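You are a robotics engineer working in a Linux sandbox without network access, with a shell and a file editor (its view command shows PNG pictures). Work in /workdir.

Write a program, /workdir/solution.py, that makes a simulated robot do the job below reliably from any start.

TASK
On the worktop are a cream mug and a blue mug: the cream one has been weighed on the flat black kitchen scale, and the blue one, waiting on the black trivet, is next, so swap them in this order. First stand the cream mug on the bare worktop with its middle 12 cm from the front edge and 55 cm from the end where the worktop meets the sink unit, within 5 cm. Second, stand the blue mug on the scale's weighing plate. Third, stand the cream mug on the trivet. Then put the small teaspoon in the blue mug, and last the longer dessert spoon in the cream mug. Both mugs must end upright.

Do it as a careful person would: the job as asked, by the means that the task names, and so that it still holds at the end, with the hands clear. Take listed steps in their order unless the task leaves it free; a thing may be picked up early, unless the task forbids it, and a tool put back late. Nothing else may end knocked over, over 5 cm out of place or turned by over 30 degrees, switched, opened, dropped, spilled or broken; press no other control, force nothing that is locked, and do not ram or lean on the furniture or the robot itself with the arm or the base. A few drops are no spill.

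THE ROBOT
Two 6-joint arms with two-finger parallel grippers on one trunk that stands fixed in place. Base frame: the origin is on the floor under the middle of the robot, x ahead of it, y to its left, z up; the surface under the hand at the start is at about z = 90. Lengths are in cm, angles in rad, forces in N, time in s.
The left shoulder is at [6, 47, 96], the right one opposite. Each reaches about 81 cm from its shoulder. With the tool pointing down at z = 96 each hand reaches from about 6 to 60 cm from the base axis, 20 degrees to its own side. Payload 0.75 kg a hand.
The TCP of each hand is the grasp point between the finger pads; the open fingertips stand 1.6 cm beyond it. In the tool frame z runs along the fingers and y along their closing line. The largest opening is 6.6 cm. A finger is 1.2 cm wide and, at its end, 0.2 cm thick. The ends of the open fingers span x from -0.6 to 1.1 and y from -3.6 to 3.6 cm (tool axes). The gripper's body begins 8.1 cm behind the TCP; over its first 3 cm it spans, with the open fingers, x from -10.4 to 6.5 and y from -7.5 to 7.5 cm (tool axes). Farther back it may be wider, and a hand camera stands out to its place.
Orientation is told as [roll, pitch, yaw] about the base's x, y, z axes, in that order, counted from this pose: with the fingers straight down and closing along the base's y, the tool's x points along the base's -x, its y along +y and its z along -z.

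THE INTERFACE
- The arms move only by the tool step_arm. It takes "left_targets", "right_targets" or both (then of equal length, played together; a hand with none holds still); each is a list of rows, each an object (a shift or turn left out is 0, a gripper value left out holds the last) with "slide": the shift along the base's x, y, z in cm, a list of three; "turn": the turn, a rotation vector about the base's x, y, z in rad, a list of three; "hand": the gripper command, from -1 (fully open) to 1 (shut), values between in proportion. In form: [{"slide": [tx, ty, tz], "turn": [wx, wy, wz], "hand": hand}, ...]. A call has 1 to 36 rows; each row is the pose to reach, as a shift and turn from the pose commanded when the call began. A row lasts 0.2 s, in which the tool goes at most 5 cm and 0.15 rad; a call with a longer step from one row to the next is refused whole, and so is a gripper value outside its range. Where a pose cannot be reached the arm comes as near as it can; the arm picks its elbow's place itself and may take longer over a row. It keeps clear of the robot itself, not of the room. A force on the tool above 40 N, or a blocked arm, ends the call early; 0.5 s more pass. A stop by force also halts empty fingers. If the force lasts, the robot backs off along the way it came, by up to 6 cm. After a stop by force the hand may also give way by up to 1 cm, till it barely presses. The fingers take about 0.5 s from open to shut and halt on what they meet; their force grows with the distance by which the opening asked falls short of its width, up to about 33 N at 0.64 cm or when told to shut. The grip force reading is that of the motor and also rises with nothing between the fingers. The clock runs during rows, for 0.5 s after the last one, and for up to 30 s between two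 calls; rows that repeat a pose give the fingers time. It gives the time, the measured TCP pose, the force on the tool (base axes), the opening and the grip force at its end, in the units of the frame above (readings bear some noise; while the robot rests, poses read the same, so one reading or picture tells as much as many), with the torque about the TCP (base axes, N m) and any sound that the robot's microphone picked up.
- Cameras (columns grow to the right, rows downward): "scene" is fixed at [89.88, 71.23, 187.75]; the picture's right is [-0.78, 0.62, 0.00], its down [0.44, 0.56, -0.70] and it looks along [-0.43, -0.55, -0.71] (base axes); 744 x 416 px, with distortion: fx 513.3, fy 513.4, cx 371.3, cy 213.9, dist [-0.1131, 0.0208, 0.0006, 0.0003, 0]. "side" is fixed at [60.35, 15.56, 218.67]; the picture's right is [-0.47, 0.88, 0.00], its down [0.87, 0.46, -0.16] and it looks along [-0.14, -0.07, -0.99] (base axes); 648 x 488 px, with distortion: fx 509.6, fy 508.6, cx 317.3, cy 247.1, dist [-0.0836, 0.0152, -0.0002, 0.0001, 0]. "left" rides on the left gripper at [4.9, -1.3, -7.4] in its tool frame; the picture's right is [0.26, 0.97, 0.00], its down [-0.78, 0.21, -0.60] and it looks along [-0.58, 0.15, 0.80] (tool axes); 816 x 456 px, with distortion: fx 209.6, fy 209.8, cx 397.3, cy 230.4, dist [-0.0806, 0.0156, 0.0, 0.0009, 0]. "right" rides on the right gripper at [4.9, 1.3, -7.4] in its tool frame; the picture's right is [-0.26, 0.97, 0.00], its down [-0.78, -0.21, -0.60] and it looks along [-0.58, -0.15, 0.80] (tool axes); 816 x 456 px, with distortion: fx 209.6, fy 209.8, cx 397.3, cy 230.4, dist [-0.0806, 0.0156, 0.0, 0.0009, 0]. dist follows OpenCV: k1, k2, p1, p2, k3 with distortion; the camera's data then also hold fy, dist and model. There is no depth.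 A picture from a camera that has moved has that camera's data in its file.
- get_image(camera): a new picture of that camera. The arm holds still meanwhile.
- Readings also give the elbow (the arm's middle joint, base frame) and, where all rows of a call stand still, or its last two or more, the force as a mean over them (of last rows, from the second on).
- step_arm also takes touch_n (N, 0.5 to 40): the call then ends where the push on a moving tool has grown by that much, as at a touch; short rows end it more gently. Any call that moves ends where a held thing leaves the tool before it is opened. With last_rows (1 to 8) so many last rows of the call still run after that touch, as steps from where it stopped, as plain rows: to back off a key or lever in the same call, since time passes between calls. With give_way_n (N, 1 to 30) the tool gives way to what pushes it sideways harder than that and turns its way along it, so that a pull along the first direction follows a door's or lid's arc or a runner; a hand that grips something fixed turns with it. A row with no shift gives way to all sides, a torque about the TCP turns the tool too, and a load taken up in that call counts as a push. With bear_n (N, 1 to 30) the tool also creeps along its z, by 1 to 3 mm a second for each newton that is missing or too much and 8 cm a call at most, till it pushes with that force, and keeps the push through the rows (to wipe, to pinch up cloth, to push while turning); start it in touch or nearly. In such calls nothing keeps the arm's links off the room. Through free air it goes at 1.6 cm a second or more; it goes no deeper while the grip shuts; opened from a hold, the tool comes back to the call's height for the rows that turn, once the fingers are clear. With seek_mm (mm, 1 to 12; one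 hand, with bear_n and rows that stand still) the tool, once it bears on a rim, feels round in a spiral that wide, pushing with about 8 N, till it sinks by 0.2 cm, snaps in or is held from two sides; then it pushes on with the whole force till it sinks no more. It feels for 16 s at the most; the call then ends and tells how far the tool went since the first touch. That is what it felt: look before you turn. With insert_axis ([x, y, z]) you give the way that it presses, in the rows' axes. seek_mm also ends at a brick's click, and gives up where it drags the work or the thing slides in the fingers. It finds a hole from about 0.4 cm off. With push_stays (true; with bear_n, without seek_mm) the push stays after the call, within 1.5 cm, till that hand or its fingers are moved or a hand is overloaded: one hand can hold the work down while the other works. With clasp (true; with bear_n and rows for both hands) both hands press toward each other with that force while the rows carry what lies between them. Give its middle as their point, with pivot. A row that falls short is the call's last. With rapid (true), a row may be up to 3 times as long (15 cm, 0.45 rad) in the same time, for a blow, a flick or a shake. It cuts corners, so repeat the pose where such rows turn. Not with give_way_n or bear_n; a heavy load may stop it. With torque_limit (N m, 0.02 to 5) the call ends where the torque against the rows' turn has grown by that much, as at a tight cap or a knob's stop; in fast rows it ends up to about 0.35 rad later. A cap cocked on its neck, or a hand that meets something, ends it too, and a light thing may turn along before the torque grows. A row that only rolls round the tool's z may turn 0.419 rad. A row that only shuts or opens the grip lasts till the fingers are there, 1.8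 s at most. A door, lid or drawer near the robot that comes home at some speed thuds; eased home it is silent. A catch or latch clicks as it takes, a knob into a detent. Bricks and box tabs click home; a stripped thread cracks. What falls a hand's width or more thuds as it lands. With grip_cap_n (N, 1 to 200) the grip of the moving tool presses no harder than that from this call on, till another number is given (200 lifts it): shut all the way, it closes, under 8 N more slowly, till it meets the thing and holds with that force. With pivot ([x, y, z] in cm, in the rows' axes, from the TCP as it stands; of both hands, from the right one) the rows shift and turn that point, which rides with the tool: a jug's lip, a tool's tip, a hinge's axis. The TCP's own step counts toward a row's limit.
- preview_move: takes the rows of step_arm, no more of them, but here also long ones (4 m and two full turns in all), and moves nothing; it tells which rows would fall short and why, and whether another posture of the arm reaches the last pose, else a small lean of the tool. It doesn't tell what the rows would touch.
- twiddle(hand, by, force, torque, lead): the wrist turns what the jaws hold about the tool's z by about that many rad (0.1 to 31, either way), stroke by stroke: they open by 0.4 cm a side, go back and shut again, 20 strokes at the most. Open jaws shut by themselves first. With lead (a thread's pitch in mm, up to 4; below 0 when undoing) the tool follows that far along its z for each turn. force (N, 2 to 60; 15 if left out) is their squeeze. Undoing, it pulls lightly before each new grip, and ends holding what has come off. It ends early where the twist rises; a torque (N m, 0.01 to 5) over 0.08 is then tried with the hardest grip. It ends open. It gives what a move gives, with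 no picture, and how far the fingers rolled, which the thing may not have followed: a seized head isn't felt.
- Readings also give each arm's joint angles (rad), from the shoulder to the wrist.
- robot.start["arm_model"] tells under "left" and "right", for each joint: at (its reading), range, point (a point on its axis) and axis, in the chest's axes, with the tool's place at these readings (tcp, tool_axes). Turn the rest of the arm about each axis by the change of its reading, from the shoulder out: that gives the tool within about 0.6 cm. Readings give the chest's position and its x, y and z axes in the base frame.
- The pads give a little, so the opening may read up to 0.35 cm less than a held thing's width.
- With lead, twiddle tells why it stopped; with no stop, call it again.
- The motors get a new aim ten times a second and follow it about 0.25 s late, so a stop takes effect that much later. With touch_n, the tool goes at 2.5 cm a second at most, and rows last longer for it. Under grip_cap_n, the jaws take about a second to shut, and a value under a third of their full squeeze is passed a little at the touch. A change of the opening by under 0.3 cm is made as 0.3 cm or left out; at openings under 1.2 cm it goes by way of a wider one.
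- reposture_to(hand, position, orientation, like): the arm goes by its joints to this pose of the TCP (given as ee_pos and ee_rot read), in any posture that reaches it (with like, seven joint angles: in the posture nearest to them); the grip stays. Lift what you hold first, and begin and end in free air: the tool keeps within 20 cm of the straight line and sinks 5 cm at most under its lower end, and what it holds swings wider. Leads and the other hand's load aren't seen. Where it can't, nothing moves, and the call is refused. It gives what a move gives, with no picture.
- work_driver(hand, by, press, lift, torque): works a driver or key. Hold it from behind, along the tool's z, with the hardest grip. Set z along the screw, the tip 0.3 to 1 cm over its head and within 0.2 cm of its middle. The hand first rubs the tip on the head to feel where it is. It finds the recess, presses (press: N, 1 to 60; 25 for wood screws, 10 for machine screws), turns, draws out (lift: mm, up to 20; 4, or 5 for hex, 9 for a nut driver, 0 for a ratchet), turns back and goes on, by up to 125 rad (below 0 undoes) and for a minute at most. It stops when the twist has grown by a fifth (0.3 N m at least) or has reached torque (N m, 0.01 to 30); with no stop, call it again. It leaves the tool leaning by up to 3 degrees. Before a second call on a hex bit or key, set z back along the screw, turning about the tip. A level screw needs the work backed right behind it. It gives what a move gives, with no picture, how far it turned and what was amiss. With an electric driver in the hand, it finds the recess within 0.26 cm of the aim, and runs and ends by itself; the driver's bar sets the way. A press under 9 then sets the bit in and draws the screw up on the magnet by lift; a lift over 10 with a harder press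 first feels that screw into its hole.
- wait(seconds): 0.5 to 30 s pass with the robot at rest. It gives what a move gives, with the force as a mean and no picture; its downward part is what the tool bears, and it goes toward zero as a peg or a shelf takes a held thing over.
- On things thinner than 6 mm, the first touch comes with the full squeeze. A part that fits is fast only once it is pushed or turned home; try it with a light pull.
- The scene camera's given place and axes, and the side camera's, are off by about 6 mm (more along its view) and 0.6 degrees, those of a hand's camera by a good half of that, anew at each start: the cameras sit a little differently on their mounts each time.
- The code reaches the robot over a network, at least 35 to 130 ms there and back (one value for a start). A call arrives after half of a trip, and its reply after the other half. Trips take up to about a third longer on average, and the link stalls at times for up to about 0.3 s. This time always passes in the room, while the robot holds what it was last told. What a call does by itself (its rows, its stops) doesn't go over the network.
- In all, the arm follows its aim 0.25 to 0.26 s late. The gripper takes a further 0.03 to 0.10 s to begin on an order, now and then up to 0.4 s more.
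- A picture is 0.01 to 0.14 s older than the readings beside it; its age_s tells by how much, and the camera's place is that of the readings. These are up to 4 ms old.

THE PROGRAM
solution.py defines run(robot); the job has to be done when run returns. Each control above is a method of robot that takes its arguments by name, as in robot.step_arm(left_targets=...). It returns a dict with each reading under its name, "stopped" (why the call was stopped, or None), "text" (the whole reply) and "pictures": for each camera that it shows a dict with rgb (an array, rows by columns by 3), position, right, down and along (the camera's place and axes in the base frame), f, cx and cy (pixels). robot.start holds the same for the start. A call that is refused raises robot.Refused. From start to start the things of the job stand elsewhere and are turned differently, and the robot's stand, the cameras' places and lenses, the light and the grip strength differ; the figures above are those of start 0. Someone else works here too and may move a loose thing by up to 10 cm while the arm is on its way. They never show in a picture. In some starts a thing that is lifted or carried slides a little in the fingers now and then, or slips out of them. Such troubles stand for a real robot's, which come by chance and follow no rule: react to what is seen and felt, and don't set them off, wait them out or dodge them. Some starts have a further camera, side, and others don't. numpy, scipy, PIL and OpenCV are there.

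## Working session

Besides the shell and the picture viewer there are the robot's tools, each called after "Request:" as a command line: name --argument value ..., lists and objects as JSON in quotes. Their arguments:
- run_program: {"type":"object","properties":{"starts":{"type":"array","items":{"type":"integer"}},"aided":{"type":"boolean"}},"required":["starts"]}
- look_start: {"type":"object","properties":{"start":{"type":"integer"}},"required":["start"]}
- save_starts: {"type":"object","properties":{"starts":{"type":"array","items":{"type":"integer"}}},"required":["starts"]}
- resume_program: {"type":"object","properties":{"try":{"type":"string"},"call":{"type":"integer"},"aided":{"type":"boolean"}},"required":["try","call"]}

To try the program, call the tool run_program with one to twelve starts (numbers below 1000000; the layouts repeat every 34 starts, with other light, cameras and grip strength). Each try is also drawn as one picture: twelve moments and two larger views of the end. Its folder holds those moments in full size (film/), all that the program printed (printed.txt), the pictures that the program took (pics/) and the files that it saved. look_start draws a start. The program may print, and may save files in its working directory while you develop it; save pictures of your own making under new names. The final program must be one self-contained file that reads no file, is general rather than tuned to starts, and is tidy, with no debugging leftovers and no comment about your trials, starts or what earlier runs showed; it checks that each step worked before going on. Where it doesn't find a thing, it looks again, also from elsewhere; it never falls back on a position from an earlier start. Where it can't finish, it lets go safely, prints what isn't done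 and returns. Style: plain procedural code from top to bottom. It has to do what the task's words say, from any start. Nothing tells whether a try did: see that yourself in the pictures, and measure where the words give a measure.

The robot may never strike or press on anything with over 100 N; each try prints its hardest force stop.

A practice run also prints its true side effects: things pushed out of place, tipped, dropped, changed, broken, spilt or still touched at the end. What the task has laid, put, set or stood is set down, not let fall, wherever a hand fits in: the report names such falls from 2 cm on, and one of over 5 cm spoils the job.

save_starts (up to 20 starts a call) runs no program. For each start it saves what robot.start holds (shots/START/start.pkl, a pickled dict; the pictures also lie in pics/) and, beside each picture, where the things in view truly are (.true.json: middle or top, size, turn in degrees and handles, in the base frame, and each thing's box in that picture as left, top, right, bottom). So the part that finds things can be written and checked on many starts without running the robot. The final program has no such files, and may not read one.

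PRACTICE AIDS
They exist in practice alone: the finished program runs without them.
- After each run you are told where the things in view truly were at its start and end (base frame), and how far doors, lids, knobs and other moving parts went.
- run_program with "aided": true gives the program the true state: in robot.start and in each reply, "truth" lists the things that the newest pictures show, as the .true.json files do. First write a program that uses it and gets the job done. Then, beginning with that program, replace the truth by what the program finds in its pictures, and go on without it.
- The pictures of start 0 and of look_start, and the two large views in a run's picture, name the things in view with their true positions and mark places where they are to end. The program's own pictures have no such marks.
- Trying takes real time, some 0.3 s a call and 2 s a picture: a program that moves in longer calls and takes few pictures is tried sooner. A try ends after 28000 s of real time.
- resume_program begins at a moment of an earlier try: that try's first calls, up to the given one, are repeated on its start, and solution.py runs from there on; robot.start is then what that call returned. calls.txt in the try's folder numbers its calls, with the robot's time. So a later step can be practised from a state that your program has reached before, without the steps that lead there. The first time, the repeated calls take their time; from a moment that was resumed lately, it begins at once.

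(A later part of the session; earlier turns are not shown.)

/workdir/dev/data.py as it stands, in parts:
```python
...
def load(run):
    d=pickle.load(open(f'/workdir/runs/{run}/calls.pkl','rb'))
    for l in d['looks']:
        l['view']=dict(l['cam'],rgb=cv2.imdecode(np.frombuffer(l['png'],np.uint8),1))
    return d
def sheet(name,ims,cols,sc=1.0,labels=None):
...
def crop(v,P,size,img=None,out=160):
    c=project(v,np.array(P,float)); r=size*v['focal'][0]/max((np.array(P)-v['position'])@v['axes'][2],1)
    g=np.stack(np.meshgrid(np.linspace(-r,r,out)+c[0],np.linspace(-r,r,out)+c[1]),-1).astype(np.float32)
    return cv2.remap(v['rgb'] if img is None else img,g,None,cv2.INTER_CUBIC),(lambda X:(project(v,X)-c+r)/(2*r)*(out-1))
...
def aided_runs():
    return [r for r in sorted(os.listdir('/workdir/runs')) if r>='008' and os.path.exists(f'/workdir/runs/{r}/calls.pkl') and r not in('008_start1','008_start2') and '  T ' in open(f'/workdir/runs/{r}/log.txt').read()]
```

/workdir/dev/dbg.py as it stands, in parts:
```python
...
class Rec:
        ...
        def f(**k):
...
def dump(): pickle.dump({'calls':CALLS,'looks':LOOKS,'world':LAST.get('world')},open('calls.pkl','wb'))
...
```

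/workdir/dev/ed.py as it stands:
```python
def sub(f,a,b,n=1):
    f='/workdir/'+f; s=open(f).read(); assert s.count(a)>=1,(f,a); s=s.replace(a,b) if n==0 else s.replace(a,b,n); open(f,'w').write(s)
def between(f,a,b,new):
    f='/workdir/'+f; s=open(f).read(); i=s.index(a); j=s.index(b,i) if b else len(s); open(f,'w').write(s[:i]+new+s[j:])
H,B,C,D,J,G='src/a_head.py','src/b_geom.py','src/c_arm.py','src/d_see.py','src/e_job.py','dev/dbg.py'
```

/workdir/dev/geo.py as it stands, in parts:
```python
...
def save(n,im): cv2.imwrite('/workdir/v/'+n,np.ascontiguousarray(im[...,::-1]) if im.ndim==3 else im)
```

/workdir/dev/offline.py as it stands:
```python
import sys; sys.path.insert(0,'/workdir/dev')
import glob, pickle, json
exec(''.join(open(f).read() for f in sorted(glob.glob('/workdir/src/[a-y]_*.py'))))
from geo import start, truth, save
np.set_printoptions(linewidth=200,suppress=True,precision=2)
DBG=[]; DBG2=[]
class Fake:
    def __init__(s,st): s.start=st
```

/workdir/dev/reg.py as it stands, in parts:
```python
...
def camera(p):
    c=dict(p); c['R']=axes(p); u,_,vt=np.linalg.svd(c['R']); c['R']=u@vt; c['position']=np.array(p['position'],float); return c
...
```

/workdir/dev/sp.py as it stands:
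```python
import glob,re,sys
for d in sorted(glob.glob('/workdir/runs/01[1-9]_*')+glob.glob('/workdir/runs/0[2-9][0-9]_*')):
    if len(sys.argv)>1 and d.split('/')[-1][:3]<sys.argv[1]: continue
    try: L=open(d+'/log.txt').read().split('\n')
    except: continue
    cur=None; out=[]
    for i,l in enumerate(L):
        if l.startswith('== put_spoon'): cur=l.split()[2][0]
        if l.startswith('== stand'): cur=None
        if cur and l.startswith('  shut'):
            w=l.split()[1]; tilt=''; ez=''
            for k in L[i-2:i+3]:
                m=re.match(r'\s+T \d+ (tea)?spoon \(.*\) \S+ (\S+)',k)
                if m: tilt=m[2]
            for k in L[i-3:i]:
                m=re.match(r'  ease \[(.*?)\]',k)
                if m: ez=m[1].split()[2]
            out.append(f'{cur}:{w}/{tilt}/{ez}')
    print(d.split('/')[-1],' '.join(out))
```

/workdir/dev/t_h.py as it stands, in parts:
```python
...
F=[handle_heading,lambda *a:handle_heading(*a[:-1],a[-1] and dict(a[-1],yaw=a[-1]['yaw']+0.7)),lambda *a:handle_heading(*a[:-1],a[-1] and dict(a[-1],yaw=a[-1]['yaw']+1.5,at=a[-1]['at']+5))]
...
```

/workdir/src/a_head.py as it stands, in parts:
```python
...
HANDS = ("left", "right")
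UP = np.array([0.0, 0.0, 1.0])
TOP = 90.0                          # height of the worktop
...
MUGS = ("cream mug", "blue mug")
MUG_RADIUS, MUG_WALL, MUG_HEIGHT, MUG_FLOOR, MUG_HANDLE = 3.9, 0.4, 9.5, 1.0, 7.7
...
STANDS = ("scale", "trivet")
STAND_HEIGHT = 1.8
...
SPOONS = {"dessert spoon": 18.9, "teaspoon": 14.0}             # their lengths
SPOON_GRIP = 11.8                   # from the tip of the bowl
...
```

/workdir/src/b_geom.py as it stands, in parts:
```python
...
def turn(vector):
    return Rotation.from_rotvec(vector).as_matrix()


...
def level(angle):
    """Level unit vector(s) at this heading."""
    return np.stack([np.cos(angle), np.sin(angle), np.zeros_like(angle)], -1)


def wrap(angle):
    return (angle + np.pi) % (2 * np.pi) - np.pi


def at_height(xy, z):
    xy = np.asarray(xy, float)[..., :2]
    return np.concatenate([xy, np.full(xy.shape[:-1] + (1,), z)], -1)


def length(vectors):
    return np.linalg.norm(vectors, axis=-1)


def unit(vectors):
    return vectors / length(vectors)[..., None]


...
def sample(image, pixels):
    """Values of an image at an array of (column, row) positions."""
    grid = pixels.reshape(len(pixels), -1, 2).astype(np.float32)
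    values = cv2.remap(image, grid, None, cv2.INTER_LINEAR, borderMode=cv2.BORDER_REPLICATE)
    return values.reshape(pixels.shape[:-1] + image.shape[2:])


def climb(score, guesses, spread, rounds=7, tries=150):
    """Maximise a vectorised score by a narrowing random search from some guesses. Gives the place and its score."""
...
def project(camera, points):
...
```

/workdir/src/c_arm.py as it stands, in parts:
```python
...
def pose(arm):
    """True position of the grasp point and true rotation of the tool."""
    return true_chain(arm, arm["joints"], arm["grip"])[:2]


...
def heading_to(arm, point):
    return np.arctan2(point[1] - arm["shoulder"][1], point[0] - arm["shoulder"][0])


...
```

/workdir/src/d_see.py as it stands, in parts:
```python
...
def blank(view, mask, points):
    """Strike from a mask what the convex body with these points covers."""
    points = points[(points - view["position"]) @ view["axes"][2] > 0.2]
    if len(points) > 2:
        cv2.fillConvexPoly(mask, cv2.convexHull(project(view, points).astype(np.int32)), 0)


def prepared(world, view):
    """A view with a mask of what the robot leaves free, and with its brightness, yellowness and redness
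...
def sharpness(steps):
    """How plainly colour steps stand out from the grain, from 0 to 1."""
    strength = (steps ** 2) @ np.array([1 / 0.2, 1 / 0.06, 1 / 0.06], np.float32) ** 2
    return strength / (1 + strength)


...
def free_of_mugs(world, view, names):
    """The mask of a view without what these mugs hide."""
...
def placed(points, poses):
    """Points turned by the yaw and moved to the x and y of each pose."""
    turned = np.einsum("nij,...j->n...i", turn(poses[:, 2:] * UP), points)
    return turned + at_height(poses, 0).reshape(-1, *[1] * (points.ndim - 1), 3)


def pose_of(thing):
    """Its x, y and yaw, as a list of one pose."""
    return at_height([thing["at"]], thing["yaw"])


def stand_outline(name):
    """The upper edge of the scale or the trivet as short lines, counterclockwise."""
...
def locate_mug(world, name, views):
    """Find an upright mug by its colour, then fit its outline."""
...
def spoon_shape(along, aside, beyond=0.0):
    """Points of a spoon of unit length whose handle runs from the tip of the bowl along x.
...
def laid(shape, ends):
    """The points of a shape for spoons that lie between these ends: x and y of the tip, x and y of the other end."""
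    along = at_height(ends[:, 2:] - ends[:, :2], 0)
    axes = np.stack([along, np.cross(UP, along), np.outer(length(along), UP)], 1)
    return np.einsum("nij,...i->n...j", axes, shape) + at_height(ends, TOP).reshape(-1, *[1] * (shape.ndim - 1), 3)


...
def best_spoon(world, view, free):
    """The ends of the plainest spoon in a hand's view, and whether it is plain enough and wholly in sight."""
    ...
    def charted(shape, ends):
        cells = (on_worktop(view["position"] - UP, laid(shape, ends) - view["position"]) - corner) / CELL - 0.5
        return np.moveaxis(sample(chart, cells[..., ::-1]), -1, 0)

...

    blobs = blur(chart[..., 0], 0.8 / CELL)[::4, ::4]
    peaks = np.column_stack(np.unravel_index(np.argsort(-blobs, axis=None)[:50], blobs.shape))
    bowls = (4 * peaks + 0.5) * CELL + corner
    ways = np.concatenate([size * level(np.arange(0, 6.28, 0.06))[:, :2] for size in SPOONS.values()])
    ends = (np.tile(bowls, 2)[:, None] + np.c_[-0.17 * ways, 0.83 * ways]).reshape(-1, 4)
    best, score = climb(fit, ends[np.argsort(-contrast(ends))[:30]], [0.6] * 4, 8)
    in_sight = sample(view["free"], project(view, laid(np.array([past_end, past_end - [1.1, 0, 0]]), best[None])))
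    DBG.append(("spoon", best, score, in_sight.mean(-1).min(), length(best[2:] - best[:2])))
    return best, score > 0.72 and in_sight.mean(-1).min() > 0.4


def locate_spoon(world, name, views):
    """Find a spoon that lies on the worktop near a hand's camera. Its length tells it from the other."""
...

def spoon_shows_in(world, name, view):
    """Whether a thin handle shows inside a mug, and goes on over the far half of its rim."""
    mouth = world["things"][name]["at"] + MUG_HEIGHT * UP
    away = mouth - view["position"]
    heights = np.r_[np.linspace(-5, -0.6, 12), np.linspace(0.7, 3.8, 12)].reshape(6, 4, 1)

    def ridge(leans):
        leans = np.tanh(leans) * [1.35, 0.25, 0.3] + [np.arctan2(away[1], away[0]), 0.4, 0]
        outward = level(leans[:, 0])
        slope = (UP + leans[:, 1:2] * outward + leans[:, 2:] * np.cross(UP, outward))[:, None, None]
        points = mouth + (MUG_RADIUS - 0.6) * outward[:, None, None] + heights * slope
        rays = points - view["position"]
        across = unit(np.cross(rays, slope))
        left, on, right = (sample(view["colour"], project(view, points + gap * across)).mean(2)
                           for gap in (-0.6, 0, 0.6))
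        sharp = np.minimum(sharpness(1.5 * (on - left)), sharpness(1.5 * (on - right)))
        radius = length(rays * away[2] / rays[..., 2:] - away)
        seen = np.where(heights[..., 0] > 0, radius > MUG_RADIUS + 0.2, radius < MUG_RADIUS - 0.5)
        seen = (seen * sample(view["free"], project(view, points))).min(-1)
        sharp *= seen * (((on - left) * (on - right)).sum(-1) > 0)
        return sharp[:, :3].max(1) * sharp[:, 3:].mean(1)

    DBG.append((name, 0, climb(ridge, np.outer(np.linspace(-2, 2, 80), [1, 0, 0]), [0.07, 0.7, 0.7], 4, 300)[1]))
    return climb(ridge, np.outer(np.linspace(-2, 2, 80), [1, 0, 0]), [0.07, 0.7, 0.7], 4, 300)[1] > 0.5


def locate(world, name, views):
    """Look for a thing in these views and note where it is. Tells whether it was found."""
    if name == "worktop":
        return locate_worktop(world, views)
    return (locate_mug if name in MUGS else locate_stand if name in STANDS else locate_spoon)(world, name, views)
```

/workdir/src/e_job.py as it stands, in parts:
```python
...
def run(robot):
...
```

```bash
cd /workdir && awk '/put_spoon dessert/{p=1} p' runs/025_start145/log.txt | grep -v "  view\|MISS" | cut -c1-170 | head -42; grep "shows" runs/025_start145/log.txt;  echo; awk '/put_spoon dessert/{p=1} p' runs/025_start146/log.txt | grep "   T\|shut\|shows"; echo; grep -v "  move\|  view" runs/025_start143/log.txt | sed -n '12,26p' | cut -c1-130
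```

```text
== put_spoon dessert spoon cream mug
  move l #115 x1 t=191.7 [ 31.  47. 116.] err [ 0.16 -0.01 -0.07] [ 0.  -0.4 -0.2] lag [ -3. -20.  -4.   1.   3.  -1.] w 6.6 F [7.9, -1.1, 5.0]
  move r #116 x1 t=194.1 [ 22.6 -37.4 114. ] err [0.16 0.05 0.2 ] [ 0.3 -0.4  0.1] lag [  6. -21.  -2.  -4.  -3.   2.] w 6.6 F [5.9, 4.6, 9.5]
 loc #117 dessert spoon ok r [ 1.1   1.   18.89] at [ 37.3 -27.9  90. ] -145 err [ 0.  -0.1  0. ] 1 0.5s
 -> plan_spoon dessert spoon cream mug ('right', ([ 27.59, -34.68,  91.6 ]), ([ 0., -0., -1.])) cpu 39
  move r #120 x2 t=204.6 [ 31.2 -31.2 114. ] err [-0.19  0.07 -0.44] [-0.   0.4  0.1] lag [ -0.   2. -19.   0.  12.   3.] w 6.6 F [-3.4, -3.2, -2.1]
  move r #121 x1 t=206.4 [ 31.2 -31.2 102.6] err [0.11 0.12 0.08] [ 0.2 -0.5  0.4] lag [-0.  2. -1. -0.  1. -0.] w 6.6 F [0.6, 1.5, 7.6]
 loc #122 dessert spoon ok r [ 1.41  1.   18.89] at [ 37.2 -28.   90. ] -146 err [-0.  -0.2  0. ] 0 0.5s
  move r #124 x1 t=211.5 [ 27.5 -34.7  93.1] err [ 0.02  0.12 -0.04] [ 0.  -0.3  0.4] lag [ -2. -24.  -4.   2.   7.  -4.] w 3.19 F [10.9, 8.1, -0.2]
  move r #125 x1 t=212.9 [ 27.5 -34.7  91.4] err [ 0.01 -0.    0.31] [ 0.2 -0.3  0.3] lag [ 0. 10. -0.  2. -2.  1.] w 3.19 F [-0.7, -0.4, 20.0]
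  ease [-0.02  0.03  0.  ] F [1.2, 0.1, 8.3]
      T 127 spoon (29.4, -33.0, 91.4) 34.0 84
  shut 0.14 21.5 F [1.8, 2.5, 6.5]
      T 128 spoon (30.1, -34.0, 90.9) 25.0 17
  move r #129 x1 t=217.2 [ 27.6 -34.7  95.6] err [-0.19  0.02 -0.18] [0.1 0.  0.2] lag [ -4. -22. -20.   0.  16.   1.] w 3.24 F [0.2, 1.3, -10.5]
 -> pinch_handle right dessert spoon False cpu 40
  move r #130 x1 t=219.7 [ 27.4 -34.7 114. ] err [-0.01 -0.11 -0.04] [-0.2  0.  -0.2] lag [ -2.   3. -21.   2.  13.  -1.] w 3.24 F [-8.5, -5.8, -11.7]
  move r #132 x2 t=228.4 [ 22.5 -37.4 114. ] err [-0.14 -0.02  0.  ] [-0.   0.4  0.2] lag [  2. -18.  -3.  -2.  -2.  -2.] w 3.24 F [4.5, 5.7, 8.5]
 loc #133 dessert spoon ok r [ 1.03  1.   18.68] at [ 38.9 -30.3  90. ] -155 MOVED 2.9 err [ 0.3 -0.3  0.6] -0 0.6s
 -> plan_spoon dessert spoon cream mug ('right', ([ 28.23, -35.29,  91.6 ]), ([ 0., -0., -1.])) cpu 41
  move r #136 x2 t=239.7 [ 32.8 -33.2 114. ] err [ 0.03 -0.11  0.04] [-0.3 -0.1 -1. ] lag [  0.   2. -18.   4.  10.  -6.] w 6.6 F [-5.4, -3.2, -3.0]
  move r #137 x1 t=241.5 [ 32.8 -33.2 102.6] err [ 0.03  0.   -0.01] [ 0.  -0.5 -0.6] lag [-2.  6. -8.  4.  8. -4.] w 6.6 F [1.0, 0.1, 6.5]
 loc #138 dessert spoon ok r [ 1.34  1.   19.09] at [ 38.8 -30.5  90. ] -156 err [ 0.1 -0.5  0.6] -1 0.5s
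  move r #140 x1 t=246.8 [ 28.  -35.3  93.1] err [ 0.09 -0.    0.02] [ 0.1 -0.3  0. ] lag [  1. -21.  -7.   3.  10.  -2.] w 3.19 F [12.2, 6.5, 0.6]
  move r #141 x1 t=248.2 [ 28.  -35.3  91.4] err [0.13 0.01 0.28] [-0.1  0.1 -0.5] lag [ 1.  4.  5.  3. -5. -1.] w 3.17 F [4.0, -0.1, 19.9]
  ease [0.01 0.   0.05] F [-5.6, -6.0, 1.3]
      T 143 spoon (30.1, -33.9, 90.9) 26.0 16
  shut 0.79 22.3 F [-6.3, -3.7, 0.3]
 -> pinch_handle right dessert spoon True cpu 43
      T 144 spoon (30.0, -34.0, 93.9) 26.0 16
  move r #144 x1 t=251.2 [ 28.1 -35.2  94.6] err [-0.16 -0.05 -0.05] [-0.2  0.3  0.4] lag [ -4. -21. -20.   2.   7.   1.] w 0.79 F [0.3, 1.3, -10.1]
      T 145 spoon (25.6, -36.6, 90.6) 30.0 14
   STOP 145 stopped in row 7 (right hand): the held thing left the tool; the commanded pose is now the measured one
  move r #145 x1 t=253.6 [ 28.1 -35.2 105. ] err [ 0.17  0.02 -0.14] [-0.  -0.3 -0.2] lag [0. 0. 0. 0. 0. 0.] w 0.0 F [1.5, 0.3, 2.2]
 -> dip_spoon right cream mug False cpu 43
  move r #147 x1 t=256.4 [ 28.2 -35.2 114. ] err [0.01 0.01 0.41] [ 0.6 -0.5  0.1] lag [ -2.   4. -20.   2.   8.  -5.] w 6.6 F [-9.7, -3.8, -11.5]
  move r #149 x2 t=265.4 [ 23.1 -38.1 114. ] err [-0.12  0.01  0.11] [ 0.1  0.2 -0. ] lag [  1. -16.  -8.   1.  10.   5.] w 6.6 F [6.5, 3.3, 8.9]
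  move r #151 x1 t=268.2 [ 21.5 -37.8 114. ] err [ 0.14 -0.06  0.  ] [-0.1 -0.5 -0.2] lag [  2. -14.  -8.   3.  14.  -6.] w 6.6 F [7.5, 2.7, 7.9]
  move r #153 x1 t=271.3 [ 27.6 -37.3 114. ] err [-0.13 -0.01 -0.03] [-0.3  0.  -0.1] lag [ -7.   7. -24.   8.   6.  -2.] w 6.6 F [-8.3, -3.0, -8.7]
  move r #155 x1 t=274.3 [ 34.4 -36.7 114. ] err [ 0.09 -0.05 -0.18] [-0.2  0.2  0.1] lag [ -3.   2. -26.   3.   8.   1.] w 6.6 F [-11.3, -2.8, -8.6]
  move r #157 x1 t=278.4 [ 23.7 -50.2 114. ] err [-0.1  -0.01 -0.09] [-0.1 -0.  -0.4] lag [ -5. -10. -14.  -0.  14.  -3.] w 6.6 F [10.0, 1.1, 8.9]
  move r #159 x1 t=281.0 [ 27.  -49.9 114. ] err [-0.13  0.01  0.02] [-0.3 -0.1  0.1] lag [ -2.   9. -25.   2.   8.  -6.] w 6.6 F [-4.9, 0.3, -5.4]
 shows blue mug True [85.28]
 shows cream mug False [4.06]
 shows cream mug True [66.11]

      T 127 spoon (35.3, -23.5, 90.9) -85.0 2
  shut 0.81 33.5 F [-0.9, -1.2, 4.6]
      T 128 spoon (35.3, -23.4, 93.8) -85.0 2
      T 129 spoon (35.2, -23.3, 104.2) -84.0 2
      T 131 spoon (45.0, -14.9, 114.3) -140.0 69
      T 132 spoon (51.7, -9.4, 114.8) -140.0 82
      T 136 spoon (51.7, -9.6, 114.3) -140.0 82
      T 137 spoon (51.5, -9.5, 102.3) -135.0 82
      T 139 spoon (53.2, -7.9, 101.0) -136.0 66
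 shows cream mug True [96.53]

 loc #4 cream mug ok fflrlr [ 0.95  0.56 -0.02] at [54.8 -6.8 91.8] -85 err [-0.  0.  0.] 5 0.3s
 loc #4 blue mug ok fflrlr [ 1.19  0.88 -0.  ] at [ 55.  -24.8  91.8] -90 err [-0.   0.1  0. ] 0 0.3s
 loc #4 dessert spoon ok rlrlff [ 1.21  1.   18.71] at [ 32.4 -52.6  90. ] 50 err [-0.1 -0.1  0. ] 1 0.2s
 loc #4 teaspoon MISS rlrlff [ 0.2   0.   16.71] best [39.03 10.4  27.26 -1.46] 2.0s
 loc #7 teaspoon MISS r [ 0.61  1.   20.  ] best [ 48.61 -45.46  68.35 -42.24] 0.9s
 loc #10 teaspoon MISS l [ 0.19  0.09 17.93] best [29.77 22.08 41.8   8.79] 0.7s
 loc #13 teaspoon MISS r [ 0.2   1.   14.96] best [ 60.78 -37.89  47.09 -31.86] 1.1s
 loc #16 teaspoon MISS l [ 0.15  0.   17.39] best [41.24 13.03 28.34 24.7 ] 1.0s
 loc #19 teaspoon MISS r [ 0.09  0.   19.13] best [ 62.05 -36.77  43.71 -31.35] 1.0s
 loc #21 teaspoon MISS r [ 0.1   0.   12.77] best [ 50.55 -17.65  37.79 -17.15] 1.1s
 loc #23 teaspoon MISS r [ 0.6   0.96 19.65] best [ 47.48 -51.07  49.92 -70.57] 1.0s
 loc #26 teaspoon MISS l [ 0.19  1.   19.34] best [31.67 15.91 23.55 33.46] 1.0s
 loc #29 teaspoon MISS r [ 0.21  1.   14.59] best [ 60.99 -37.46  47.3  -32.41] 0.7s
 loc #32 teaspoon MISS l [ 0.15  0.37 18.41] best [38.84 16.36 25.68 29.23] 1.1s
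 loc #35 teaspoon ok r [ 0.73  1.   13.52] at [39.5  8.3 90. ] -151 err [0.  0.3 0. ] 3 0.6s
```

```bash
cd /workdir/dev && cat > tmp_a.py <<'E'
from data import *
ims=[];lab=[]
def add(run,f,P,size,n=9):
    d=load(run)
    for l in [l for l in d['looks'] if l['name'] in HANDS and f(l)][:n]:
        ims.append(crop(l['view'],P,size,out=300)[0]); lab.append(f"{run[-3:]} {l['call']}")
add('025_start145',lambda l:l['call'] in(150,152,154,156),[26,-36,90],15)
add('025_start145',lambda l:'spoon_is_in' in l['where'] and l['call']>150,[50,-8,100],9,2)
add('025_start146',lambda l:'spoon_is_in' in l['where'] and l['call']>120,[50,-10,100],9,1)
add('025_start148',lambda l:'spoon_is_in' in l['where'] and l['call']<125,[59,-7,100],9,4)
add('025_start143',lambda l:l['call'] in (2,4,10,16,21),[33,5,90],13,4)
sheet('a.png',ims,5,1,lab)
E
python tmp_a.py
```

```text
(no output)
```

View /workdir/v/a.png

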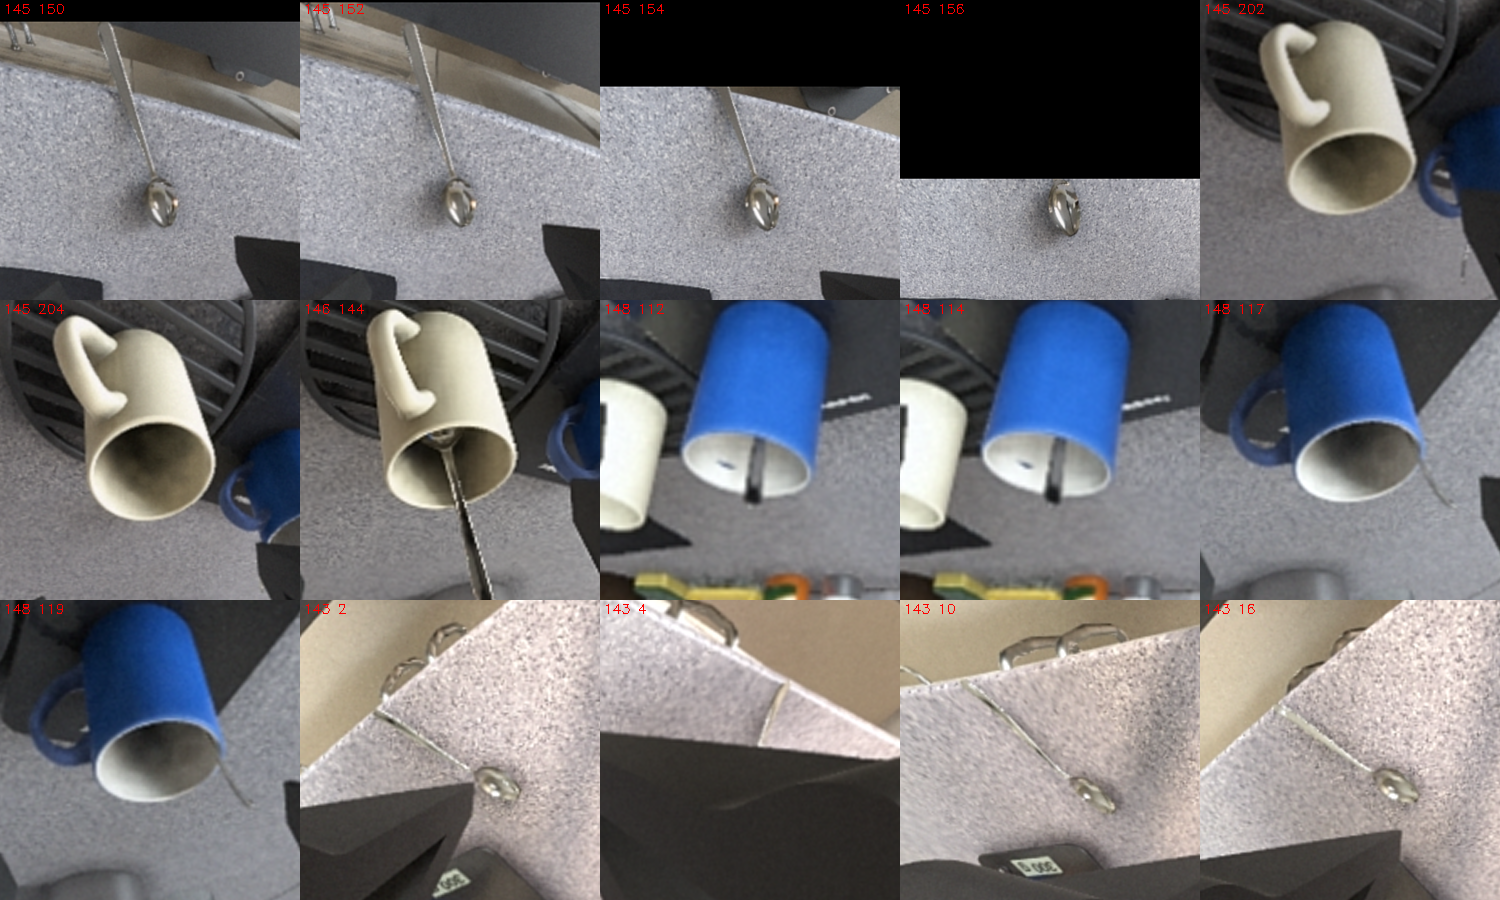

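```bash
cd /workdir/dev && cat > tmp_a.py <<'E'
from data import *
for run,calls,name,edge,end in (('025_start145',(150,152,154,158),'dessert spoon',22,50),('025_start143',(2,10,16,26,32,35),'teaspoon',27,45)):
  d=load(run)
  for l in [l for l in d['looks'] if l['call'] in calls and l['name'] in HANDS]:
    v=prepared({'arms':l['arms']},l['view'])
    w={'edge':edge,'end':end,'things':d['looks'][-1]['things'] if l['call']>40 else [x for x in d['looks'] if x['call']==10][0]['things'],'arms':l['arms']}
    DBG.clear(); print(l['call'],locate_spoon(w,name,[v]),DBG[0][1],np.array(DBG[0][2:]))
E
python tmp_a.py; cat t_in3.py; python sp.py 024 | tail -4;  python sp.py 025 | tail -4
```

```text
150 False [ 33.38 -31.93  17.87 -41.65] [ 0.87  0.   18.3 ]
152 False [ 33.59 -31.81  19.42 -40.72] [ 0.88  1.   16.73]
154 False [ 33.5  -31.9   20.63 -39.92] [ 0.83  0.   15.17]
158 False [ 33.39 -31.63  21.28 -39.72] [ 0.82  1.   14.56]
2 False [39.81  8.29 26.42  1.91] [ 0.65  1.   14.84]
10 False [39.8   8.   27.72  2.52] [ 0.66  1.   13.26]
16 False [39.71  8.19 26.5   2.17] [ 0.71  1.   14.52]
26 False [34.53  5.77 21.68  1.75] [ 0.28  0.12 13.47]
32 False [39.62  8.06 26.42  1.95] [ 0.42  1.   14.55]
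35 True [39.38  8.26 27.52  1.79] [ 0.73  1.   13.52]
from data import *
S=pickle.load(open('/workdir/cache/in.pkl','rb')); P={};N=[]
for o in S:
    if o['run']=='013_start11' and o['name']=='cream mug': o['full']=False
    if o['full'] and not o['own']: continue
    v=prepared({'arms':o['arms']},dict(o['cam'],rgb=cv2.imdecode(np.frombuffer(o['png'],np.uint8),1)))
    spoon_shows_in({'things':o['things']},o['name'],v); s=round(float(DBG[-1][2]),2)
    if o['full']: P.setdefault((o['run'][9:],o['name'][0]),[]).append(s)
    else: N.append(s)
print(' '.join(f'{k[0]}{k[1]}{v}' for k,v in P.items())); print(sorted(N)[-10:])
025_start148 t:0.81/8/0. d:0.79/0/0.
025_start149 t:0.82/1/0. d:0.82/0/0.
025_start150 t:0.81/2/0. d:0.81/0/-0.
025_start151 t:0.81/6/0. d:0.8/1/-0.
025_start148 t:0.81/8/0. d:0.79/0/0.
025_start149 t:0.82/1/0. d:0.82/0/0.
025_start150 t:0.81/2/0. d:0.81/0/-0.
025_start151 t:0.81/6/0. d:0.8/1/-0.
```

```bash
cd /workdir/dev && sed -i "s/if r>='008' and/if r>='008' and not r.startswith('023') and/" data.py && (time python sp_data.py) 2>&1 | tail -4 && cat > t_spoon2.py <<'E'
from data import *
import offline,time
from multiprocessing import Pool
cv2.setNumThreads(1)
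S=pickle.load(open('/workdir/cache/spoons.pkl','rb'))
def view_of(s): return prepared({'arms':s['arms']},dict(s['view'],rgb=cv2.imdecode(np.frombuffer(s['png'],np.uint8),1)))
def one(i):
    s=S[i]; v=view_of(s); SPOONS_=dict(SPOONS); DBG.clear()
    class No(dict):
        def __getitem__(s,k): return 99 if k=='x' else dict.__getitem__(s,k)
    offline.SPOONS=No(SPOONS_); locate_spoon(s['world'],'x',[v]); offline.SPOONS=SPOONS_
    out=[]
    for _,b,sc,sight,L,*extra in DBG:
        way=b[2:]-b[:2]; row=[i,*s['tag'],0,sc,sight,L,0,0,0,length(at_height((b[:2]+b[2:])/2,TOP)-v['position']),*b,*extra]
        for n,t in s['spoons'].items():
            mid=t['at'][:2]+SPOONS[n]/2*level(t['yaw'])[:2]
            if length((b[:2]+b[2:])/2-mid)<9:
                g=b[:2]+way*0.3*(1-SPOONS[n]/L)+way/L*SPOON_GRIP
                er=at_height(g-(t['at']+SPOON_GRIP*level(t['yaw']))[:2],0)@turn(UP*t['yaw']); dy=np.degrees(wrap(np.arctan2(way[1],way[0])-t['yaw']))
                row[3]=1 if abs(dy)<10 and abs(er[1])<1.5 else 0.5; row[7:10]=[L-SPOONS[n],er[0],er[1]]
        out.append(row)
    return out
if __name__=='__main__':
    t=time.time()
    with Pool(2) as p: R=np.array(sum(p.map(one,range(len(S)),4),[]))
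    np.save('/tmp/sp.npy',R); print(round(time.time()-t),'s',len(R))
E
cat > tmp_e.py <<'E'
from ed import *
sub(D,'''    DBG.append(("spoon", best, score, in_sight.mean(-1).min(), length(best[2:] - best[:2])))
''','''    DBG.append(("spoon", best, score, in_sight.mean(-1).min(), length(best[2:] - best[:2]), *[((charted(on, best[None])[0] * charted(off, best[None])[1] - charted(off, best[None])[0] * charted(on, best[None])[1])[0, k]).mean() for k in (slice(0, 6), slice(18, 24), slice(6, 18), slice(24, 36))]))
''')
E
python tmp_e.py; timeout 560 python t_spoon2.py
```

```text
real	2m1.988s
user	1m54.953s
sys	0m4.526s
412 s 1862
```

```bash
cd /workdir/dev && cat > tmp_a.py <<'E'
import numpy as np
np.set_printoptions(linewidth=200,suppress=True,precision=2)
R=np.load('/tmp/sp.npy')
# i start call ok score sight L dL al ac dist x y x y bowlL bowlR handleL handleR
ok=(R[:,5]>0.4)
T=R[(R[:,3]==1)&ok&(abs(R[:,7])<2)]; F=R[(R[:,3]!=1)&ok&((abs(R[:,6]-14)<2)|(abs(R[:,6]-18.9)<2))]
print(len(T),len(F))
for th in (0.5,0.55,0.6,0.65,0.72): 
    b=lambda X:np.minimum(X[:,15],X[:,16])
    print(th,(T[:,4]>th).sum(),(F[:,4]>th).sum(),[( ((T[:,4]>th)&(b(T)>k)).sum().item(),((F[:,4]>th)&(b(F)>k)).sum().item()) for k in (0.1,0.2,0.3,0.4)])
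print(F[np.argsort(-F[:,4])[:14]][:,[0,1,2,3,4,6,10,11,12,13,14,15,16,17,18]])
W=R[(R[:,3]==1)&ok&(abs(R[:,7])>2)&(R[:,4]>0.55)]; print('wrong size',len(W)); print(W[np.argsort(-W[:,4])[:10]][:,[0,1,2,4,6,7,8,10,11,12,13,14,15,16,17,18]])
X=T[(T[:,4]>0.55)&(T[:,4]<0.72)]; print(np.percentile(abs(X[:,8]),[50,90,100]),np.percentile(abs(X[:,9]),[50,90,100]))
E
python tmp_a.py
```

```text
662 683
0.5 652 98 [(600, 51), (525, 44), (391, 31), (258, 22)]
0.55 646 86 [(595, 47), (520, 41), (386, 30), (257, 21)]
0.6 644 64 [(593, 36), (518, 31), (385, 23), (257, 19)]
0.65 638 42 [(587, 25), (514, 24), (383, 19), (255, 17)]
0.72 631 27 [(583, 21), (511, 20), (383, 17), (255, 15)]
[[641.   226.   104.     0.     1.44  14.14  20.27  36.24  25.71  28.08  14.16   0.18   0.75   0.69   0.76]
 [451.   104.   133.     0.     1.4   13.88  33.08  28.82  19.48  37.03   8.29   0.57   0.79   0.71   0.71]
 [768.   135.   103.     0.     1.39  14.17  20.9   39.33   4.04  27.84  12.33   0.65   0.71   0.71   0.68]
 [450.   104.   112.     0.     1.37  14.13  20.44  28.36  19.06  37.74   8.5    0.74   0.76   0.71   0.67]
 [533.   111.   290.     0.     1.34  18.99  21.4   39.13 -30.64  21.62 -37.99   0.3    0.75   0.68   0.61]
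 [847.   145.   138.     0.     1.34  19.09  21.15  38.81 -30.44  21.41 -38.3    0.28   0.73   0.67   0.6 ]
 [695.   265.   162.     0.     1.34  18.63  31.59  26.27 -46.7   31.34 -28.77   0.59   0.86   0.65   0.7 ]
 [529.   111.   201.     0.     1.33  14.02  20.34  25.61  15.24  28.32   1.49   0.58   0.79   0.59   0.78]
 [575.   114.   140.     0.     1.32  18.79  21.78  46.62 -19.68  48.88 -38.34   0.41   0.82   0.34   0.82]
 [206.    14.   190.     0.     1.31  19.27  21.42  35.24 -25.02  25.45  -8.42   0.64   0.72   0.64   0.65]
 [528.   111.   197.     0.     1.26  14.15  33.82  25.55  15.29  28.39   1.43   0.53   0.78   0.56   0.7 ]
 [681.   252.   104.     0.     1.24  14.    20.32  32.75  27.36  28.96  13.89   0.58   0.6    0.45   0.61]
 [546.   108.   171.     0.     1.23  18.74  21.14  38.81 -30.91  21.23 -37.42   0.07   0.78   0.31   0.71]
 [397.    29.   133.     0.     1.21  19.22  21.16  30.05 -44.15  35.95 -25.86   0.74   0.78   0.45   0.39]]
wrong size 1
[[21.   10.    0.    0.61 16.64  2.64  0.05 54.79 29.04 19.14 37.51 33.47  0.83  0.27  0.    0.  ]]
[0.23 0.78 1.  ] [0.14 0.58 0.8 ]
```

```bash
cd /workdir/dev && cat > tmp_e.py <<'E'
from ed import *
between(D,'    DBG.append(("spoon"','    return best, score > 0.72','''    DBG.append(("spoon", best, score, in_sight.mean(-1).min(), length(best[2:] - best[:2])))
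''')
between(D,'def locate_spoon(','def spoon_shows_in(','''def is_spoon(world, name, ends):
    """Whether the spoon between these ends is the one named.

    Its length tells. Where the handle hangs over the edge, it is enough that the other spoon lies elsewhere.
    """
    things = world["things"]
    if name in things and ends[2] < world["edge"] + 0.5:
        return all(length(things[other]["at"][:2] - ends[:2]) > 4 for other in set(SPOONS) & set(things) - {name})
    return abs(length(ends[2:] - ends[:2]) - SPOONS[name]) < 2


def locate_spoon(world, name, views):
    """Find a spoon that lies on the worktop near a hand's camera."""
    things, along = world["things"], np.linspace(-0.05, 1.1, 20)
    for view in (view for view in views if "hand" in view):
        free = free_of_mugs(world, view, MUGS)
        for stand in STANDS:
            rim = placed(stand_outline(stand).reshape(-1, 3) * 1.04, pose_of(things[stand]))[0]
            blank(view, free, np.r_[rim + TOP * UP, rim + (TOP + STAND_HEIGHT) * UP])
        for _ in SPOONS:
            ends, plain = best_spoon(world, view, free)
            if plain and is_spoon(world, name, ends):
                way = ends[2:] - ends[:2]
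                tip = ends[:2] + way * 0.3 * (1 - SPOONS[name] / length(way))
                things[name] = {"at": at_height(tip, TOP), "yaw": np.arctan2(way[1], way[0])}
                return True
            blank(view, free, laid(np.r_[spoon_shape(along, 1, 0.05), spoon_shape(along, -1, 0.05)], ends[None])[0])
    return False


''')
E
python tmp_e.py
cat > in_data.py <<'E'
from data import *
S=[]
runs=[r for r in sorted(os.listdir('/workdir/runs')) if r>='012' and os.path.exists(f'/workdir/runs/{r}/calls.pkl')]
for run in runs:
    d=pickle.load(open(f'/workdir/runs/{run}/calls.pkl','rb')); last={}
    for i,l in enumerate(d['looks']):
        for t in l['truth'] or []:
            if t['name'] in('teaspoon','spoon'): last[t['name']]=t
        if l['name'] not in HANDS or not l['truth'] or 'spoon_is_in' not in l['where']: continue
        th=l['things']; pos=l['cam']['position']; arm=l['arms'][l['name']]; P=pose(arm)[0]
        own=min(MUGS,key=lambda m:abs(wrap(heading_to(arm,th[m]['at'])-heading_to(arm,P))))
        for m in MUGS:
            near=[t for t in last.values() if length(np.array(t['centre'][:2])-th[m]['at'][:2])<7.5 and t['centre'][2]>96]
            kind='empty' if not near else 'in' if length(np.array(near[0]['centre'][:2])-th[m]['at'][:2])<5.2 and near[0]['centre'][2]>98.6 else 'out'
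            S.append(dict(run=run,call=l['call'],name=m,own=m==own,kind=kind,spoon=near[0] if near else None,cam=l['cam'],png=l['png'],arms=l['arms'],things=th))
pickle.dump(S,open('/workdir/cache/in.pkl','wb'))
import collections; print(collections.Counter((s['kind'],s['own']) for s in S))
E
python in_data.py
cat > t_in4.py <<'E'
from data import *
from multiprocessing import Pool
cv2.setNumThreads(1)
S=pickle.load(open('/workdir/cache/in.pkl','rb'))
def vw(o): return prepared({'arms':o['arms']},dict(o['cam'],rgb=cv2.imdecode(np.frombuffer(o['png'],np.uint8),1)))
def one(i):
    o=S[i]
    if o['kind']=='in' and not o['own']: return -1
    v=vw(o); w={'things':dict(o['things']),'edge':22,'end':60}
    if 'fit' not in o:
        if not locate_mug(w,o['name'],[v]): return -2
    else: w['things'][o['name']]=o['fit']
    spoon_shows_in(w,o['name'],v); return float(DBG[-1][2]),w['things'][o['name']]
if __name__=='__main__':
    with Pool(2) as p: R=p.map(one,range(len(S)),8)
    if not any('fit' in o for o in S):
        S=[dict(o,fit=r[1]) for o,r in zip(S,R) if isinstance(r,tuple)]; R=[r for r in R if isinstance(r,tuple)]; pickle.dump(S,open('/workdir/cache/in.pkl','wb'))
    sc=np.array([r[0] for r in R]); np.save('/tmp/in.npy',sc)
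    for k in('in','empty','out'):
        I=[i for i,o in enumerate(S) if o['kind']==k]; I.sort(key=lambda i:sc[i]*(1 if k=='in' else -1))
        print(k,len(I),'>0.5:',(sc[I]>0.5).sum(),' '.join(f"{i}:{S[i]['run'][9:]}{S[i]['name'][0]}={sc[i]:.2f}" for i in I[:22 if k=='in' else 8]))
E
python t_in4.py
```

```text
Counter({('in', True): 184, ('empty', False): 163, ('in', False): 101, ('empty', True): 74, ('out', True): 18, ('out', False): 12})
in 183 >0.5: 166 155:110b=0.03 157:110b=0.04 153:110b=0.05 437:148b=0.06 22:13b=0.13 159:110b=0.15 236:250b=0.16 234:250b=0.18 435:148b=0.18 232:250b=0.19 431:148b=0.20 433:148b=0.22 231:250b=0.23 20:13b=0.24 52:22b=0.24 54:22b=0.30 174:111b=0.48 66:33c=0.51 184:108c=0.57 43:18c=0.57 150:109b=0.65 245:265b=0.66
empty 235 >0.5: 1 423:145c=0.66 12:11c=0.37 34:18b=0.36 363:129c=0.28 168:111b=0.27 178:111c=0.26 356:128b=0.22 358:128b=0.22
out 30 >0.5: 1 351:128c=0.59 145:108c=0.47 312:125b=0.41 146:108c=0.32 271:123c=0.25 319:126c=0.16 357:128c=0.11 269:123c=0.11
```

```bash
cd /workdir/dev && cat > tmp_a.py <<'E'
from t_in4 import *
ims=[];lab=[]
for i in (153,155,157,159,231,232,234,236,20,22,52,54,174,66,184,43,423,351,145,312,12):
    o=S[i]; ims.append(crop(vw(o),o['fit']['at']+9.5*UP,7.5,out=210)[0]); lab.append(f"{i} {o['run'][9:]} {o['kind']}")
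sheet('a.png',ims,7,1,lab)
E
python tmp_a.py
```

```text
(no output)
```

View /workdir/v/a.png

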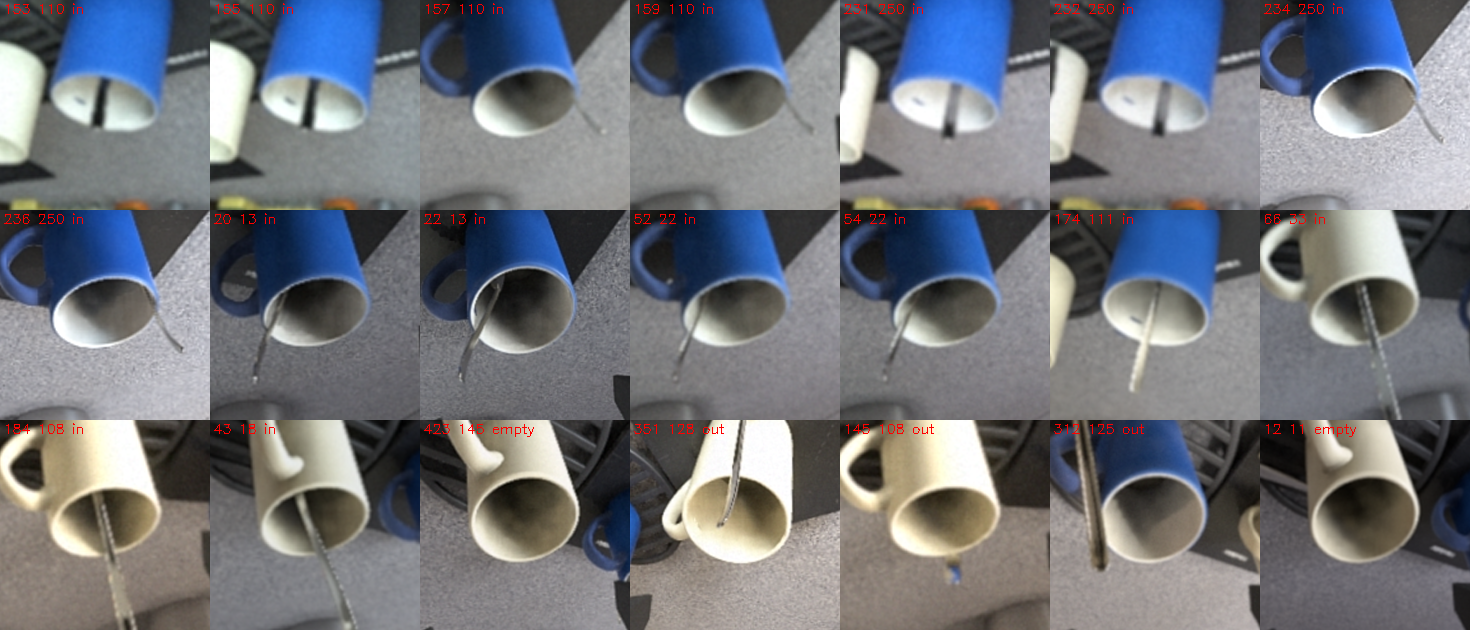

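```bash
cd /workdir/dev && cat > tmp_e.py <<'E'
from ed import *
between(D,'def spoon_shows_in(','def locate(','''def spoon_shows_in(world, name, view):
    """Whether a thin handle shows in the mouth of a mug and rises above its rim."""
    mouth = world["things"][name]["at"] + MUG_HEIGHT * UP
    away = mouth - view["position"]
    heights = np.r_[np.linspace(-5, -0.6, 12), np.linspace(0.7, 3.8, 12)].reshape(6, 4, 1)

    def ridge(leans):
        outward, (out, aside) = level(leans[:, 0]), (np.tanh(leans[:, 1:]) * [0.25, 0.3] + [0.4, 0]).T[..., None]
        slope = (UP + out * outward + aside * np.cross(UP, outward))[:, None, None]
        points = mouth + (MUG_RADIUS - 0.6) * outward[:, None, None] + heights * slope
        rays = points - view["position"]
        across = unit(np.cross(rays, slope))
        left, on, right = (sample(view["colour"], project(view, points + gap * across)).mean(2)
                           for gap in (-GAP, 0, GAP))
        sharp = np.minimum(sharpness(K1 * (on - left)), sharpness(K1 * (on - right)))
        sharp *= sample(view["free"], project(view, points)).min(-1) * (((on - left) * (on - right)).sum(-1) > 0)
        radius = length(rays * away[2] / rays[..., 2:] - away)
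        inside, outside = radius.max(-1) < MUG_RADIUS - RI, radius.min(-1) > MUG_RADIUS + 0.2
        return np.sort(sharp * inside)[:, -NI:].mean(1) * (sharp * (inside | outside))[:, 3:].mean(1)

    score = climb(ridge, np.outer(np.linspace(-np.pi, np.pi, 160), [1, 0, 0]), [0.05, 0.7, 0.7], 4, 300)[1]
    DBG.append((name, 0, score))
    return score > 0.5


''')
s=open('t_in4.py').read()
s=s.replace("S=pickle.load","import offline\noffline.GAP,offline.K1,offline.RI,offline.NI=eval(os.environ['P'])\nS=pickle.load",1).replace("[:22 if k=='in' else 8]","[:14 if k=='in' else 5]")
open('t_in4.py','w').write(s)
E
python tmp_e.py; for P in 0.6,1.5,0.5,1 0.6,1.5,0.5,2 0.6,1.5,0.7,1 0.6,1.1,0.5,2; do echo $P; P=$P python t_in4.py; done
```

```text
0.6,1.5,0.5,1
in 183 >0.5: 182 435:148b=0.44 159:110b=0.53 52:22b=0.55 20:13b=0.58 437:148b=0.59 150:109b=0.65 54:22b=0.67 144:108b=0.70 412:142b=0.70 234:250b=0.72 157:110b=0.72 98:31b=0.72 183:108b=0.73 107:101b=0.74
empty 235 >0.5: 72 261:122c=0.97 335:127c=0.97 303:125c=0.97 168:111b=0.95 296:124b=0.94
out 30 >0.5: 14 351:128c=0.99 357:128c=0.98 359:128c=0.98 271:123c=0.98 319:126c=0.97
0.6,1.5,0.5,2
in 183 >0.5: 179 435:148b=0.43 159:110b=0.45 52:22b=0.48 150:109b=0.49 20:13b=0.53 107:101b=0.54 437:148b=0.57 183:108b=0.61 144:108b=0.61 54:22b=0.62 412:142b=0.63 98:31b=0.66 48:22b=0.69 440:149b=0.70
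empty 235 >0.5: 66 335:127c=0.97 261:122c=0.97 303:125c=0.96 274:123b=0.96 276:123b=0.96
out 30 >0.5: 14 351:128c=0.99 359:128c=0.98 357:128c=0.98 271:123c=0.98 319:126c=0.97
0.6,1.5,0.7,1
in 183 >0.5: 181 435:148b=0.44 159:110b=0.45 20:13b=0.53 52:22b=0.54 437:148b=0.59 150:109b=0.65 54:22b=0.67 144:108b=0.70 412:142b=0.70 234:250b=0.72 157:110b=0.72 98:31b=0.72 236:250b=0.73 183:108b=0.73
empty 235 >0.5: 69 261:122c=0.97 335:127c=0.96 303:125c=0.96 168:111b=0.95 142:108b=0.93
out 30 >0.5: 14 357:128c=0.98 359:128c=0.98 271:123c=0.98 351:128c=0.98 319:126c=0.97
0.6,1.1,0.5,2
in 183 >0.5: 171 435:148b=0.25 159:110b=0.29 52:22b=0.31 150:109b=0.33 20:13b=0.35 437:148b=0.39 107:101b=0.41 183:108b=0.44 54:22b=0.45 144:108b=0.45 412:142b=0.46 98:31b=0.49 48:22b=0.53 157:110b=0.54
empty 235 >0.5: 48 335:127c=0.95 261:122c=0.94 303:125c=0.94 276:123b=0.93 274:123b=0.92
out 30 >0.5: 14 351:128c=0.97 359:128c=0.97 357:128c=0.97 271:123c=0.96 319:126c=0.95
```

```bash
cd /workdir/dev && cat > tmp_e.py <<'E'
from ed import *
sub(D,'''        across = unit(np.cross(rays, slope))
        left, on, right = (sample(view["colour"], project(view, points + gap * across)).mean(2)
                           for gap in (-GAP, 0, GAP))''','''        across = np.cross(unit(rays), unit(slope))
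        left, on, right = (sample(view["colour"], project(view, points + gap * unit(across))).mean(2)
                           for gap in (-0.6, 0, 0.6))''')
sub(D,'''        sharp *= sample(view["free"], project(view, points)).min(-1) * (((on - left) * (on - right)).sum(-1) > 0)
''','''        seen = (sample(view["free"], project(view, points)) * (length(across) > GAP)).min(-1)
        sharp *= seen * (((on - left) * (on - right)).sum(-1) > 0)
''')
s=open('t_in4.py').read()
s=s.replace("    for k in('in','empty','out'):\n        I=[i for i,o in enumerate(S) if o['kind']==k]","    for k in('in','empty','out'):\n        I=[i for i,o in enumerate(S) if o['kind']==k and (o['own'] or length(o['fit']['at']-o['cam']['position'])<40)]").replace("[:14 if","[:9 if")
open('t_in4.py','w').write(s)
E
python tmp_e.py; for P in 0.3,1.5,0.5,1 0.45,1.5,0.5,1 0.45,1.5,0.5,2 0.55,1.5,0.5,2; do echo $P; P=$P python t_in4.py; done
```

```text
0.3,1.5,0.5,1
in 183 >0.5: 182 435:148b=0.44 159:110b=0.53 52:22b=0.55 20:13b=0.58 437:148b=0.59 150:109b=0.65 54:22b=0.67 22:13b=0.69 144:108b=0.70
empty 124 >0.5: 68 261:122c=0.97 335:127c=0.95 303:125c=0.95 168:111b=0.95 363:129c=0.92
out 26 >0.5: 14 359:128c=0.98 357:128c=0.98 271:123c=0.98 319:126c=0.97 351:128c=0.96
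0.45,1.5,0.5,1
in 183 >0.5: 180 435:148b=0.33 159:110b=0.36 437:148b=0.45 20:13b=0.51 236:250b=0.53 52:22b=0.55 157:110b=0.57 54:22b=0.59 22:13b=0.60
empty 124 >0.5: 40 168:111b=0.91 259:122c=0.88 363:129c=0.88 303:125c=0.86 335:127c=0.86
out 26 >0.5: 12 359:128c=0.98 357:128c=0.98 319:126c=0.95 351:128c=0.95 329:126c=0.95
0.45,1.5,0.5,2
in 183 >0.5: 175 435:148b=0.28 159:110b=0.36 437:148b=0.42 52:22b=0.48 236:250b=0.49 150:109b=0.50 20:13b=0.50 54:22b=0.50 157:110b=0.50
empty 124 >0.5: 35 168:111b=0.90 259:122c=0.88 363:129c=0.88 301:125c=0.85 303:125c=0.85
out 26 >0.5: 12 359:128c=0.98 357:128c=0.98 319:126c=0.95 329:126c=0.95 351:128c=0.95
0.55,1.5,0.5,2
in 183 >0.5: 174 435:148b=0.27 20:13b=0.35 52:22b=0.35 437:148b=0.35 159:110b=0.36 54:22b=0.39 157:110b=0.42 236:250b=0.48 150:109b=0.49
empty 124 >0.5: 24 32:18b=0.76 363:129c=0.75 261:122c=0.74 168:111b=0.64 34:18b=0.59
out 26 >0.5: 12 357:128c=0.95 283:123c=0.93 269:123c=0.93 349:128c=0.93 359:128c=0.93
```

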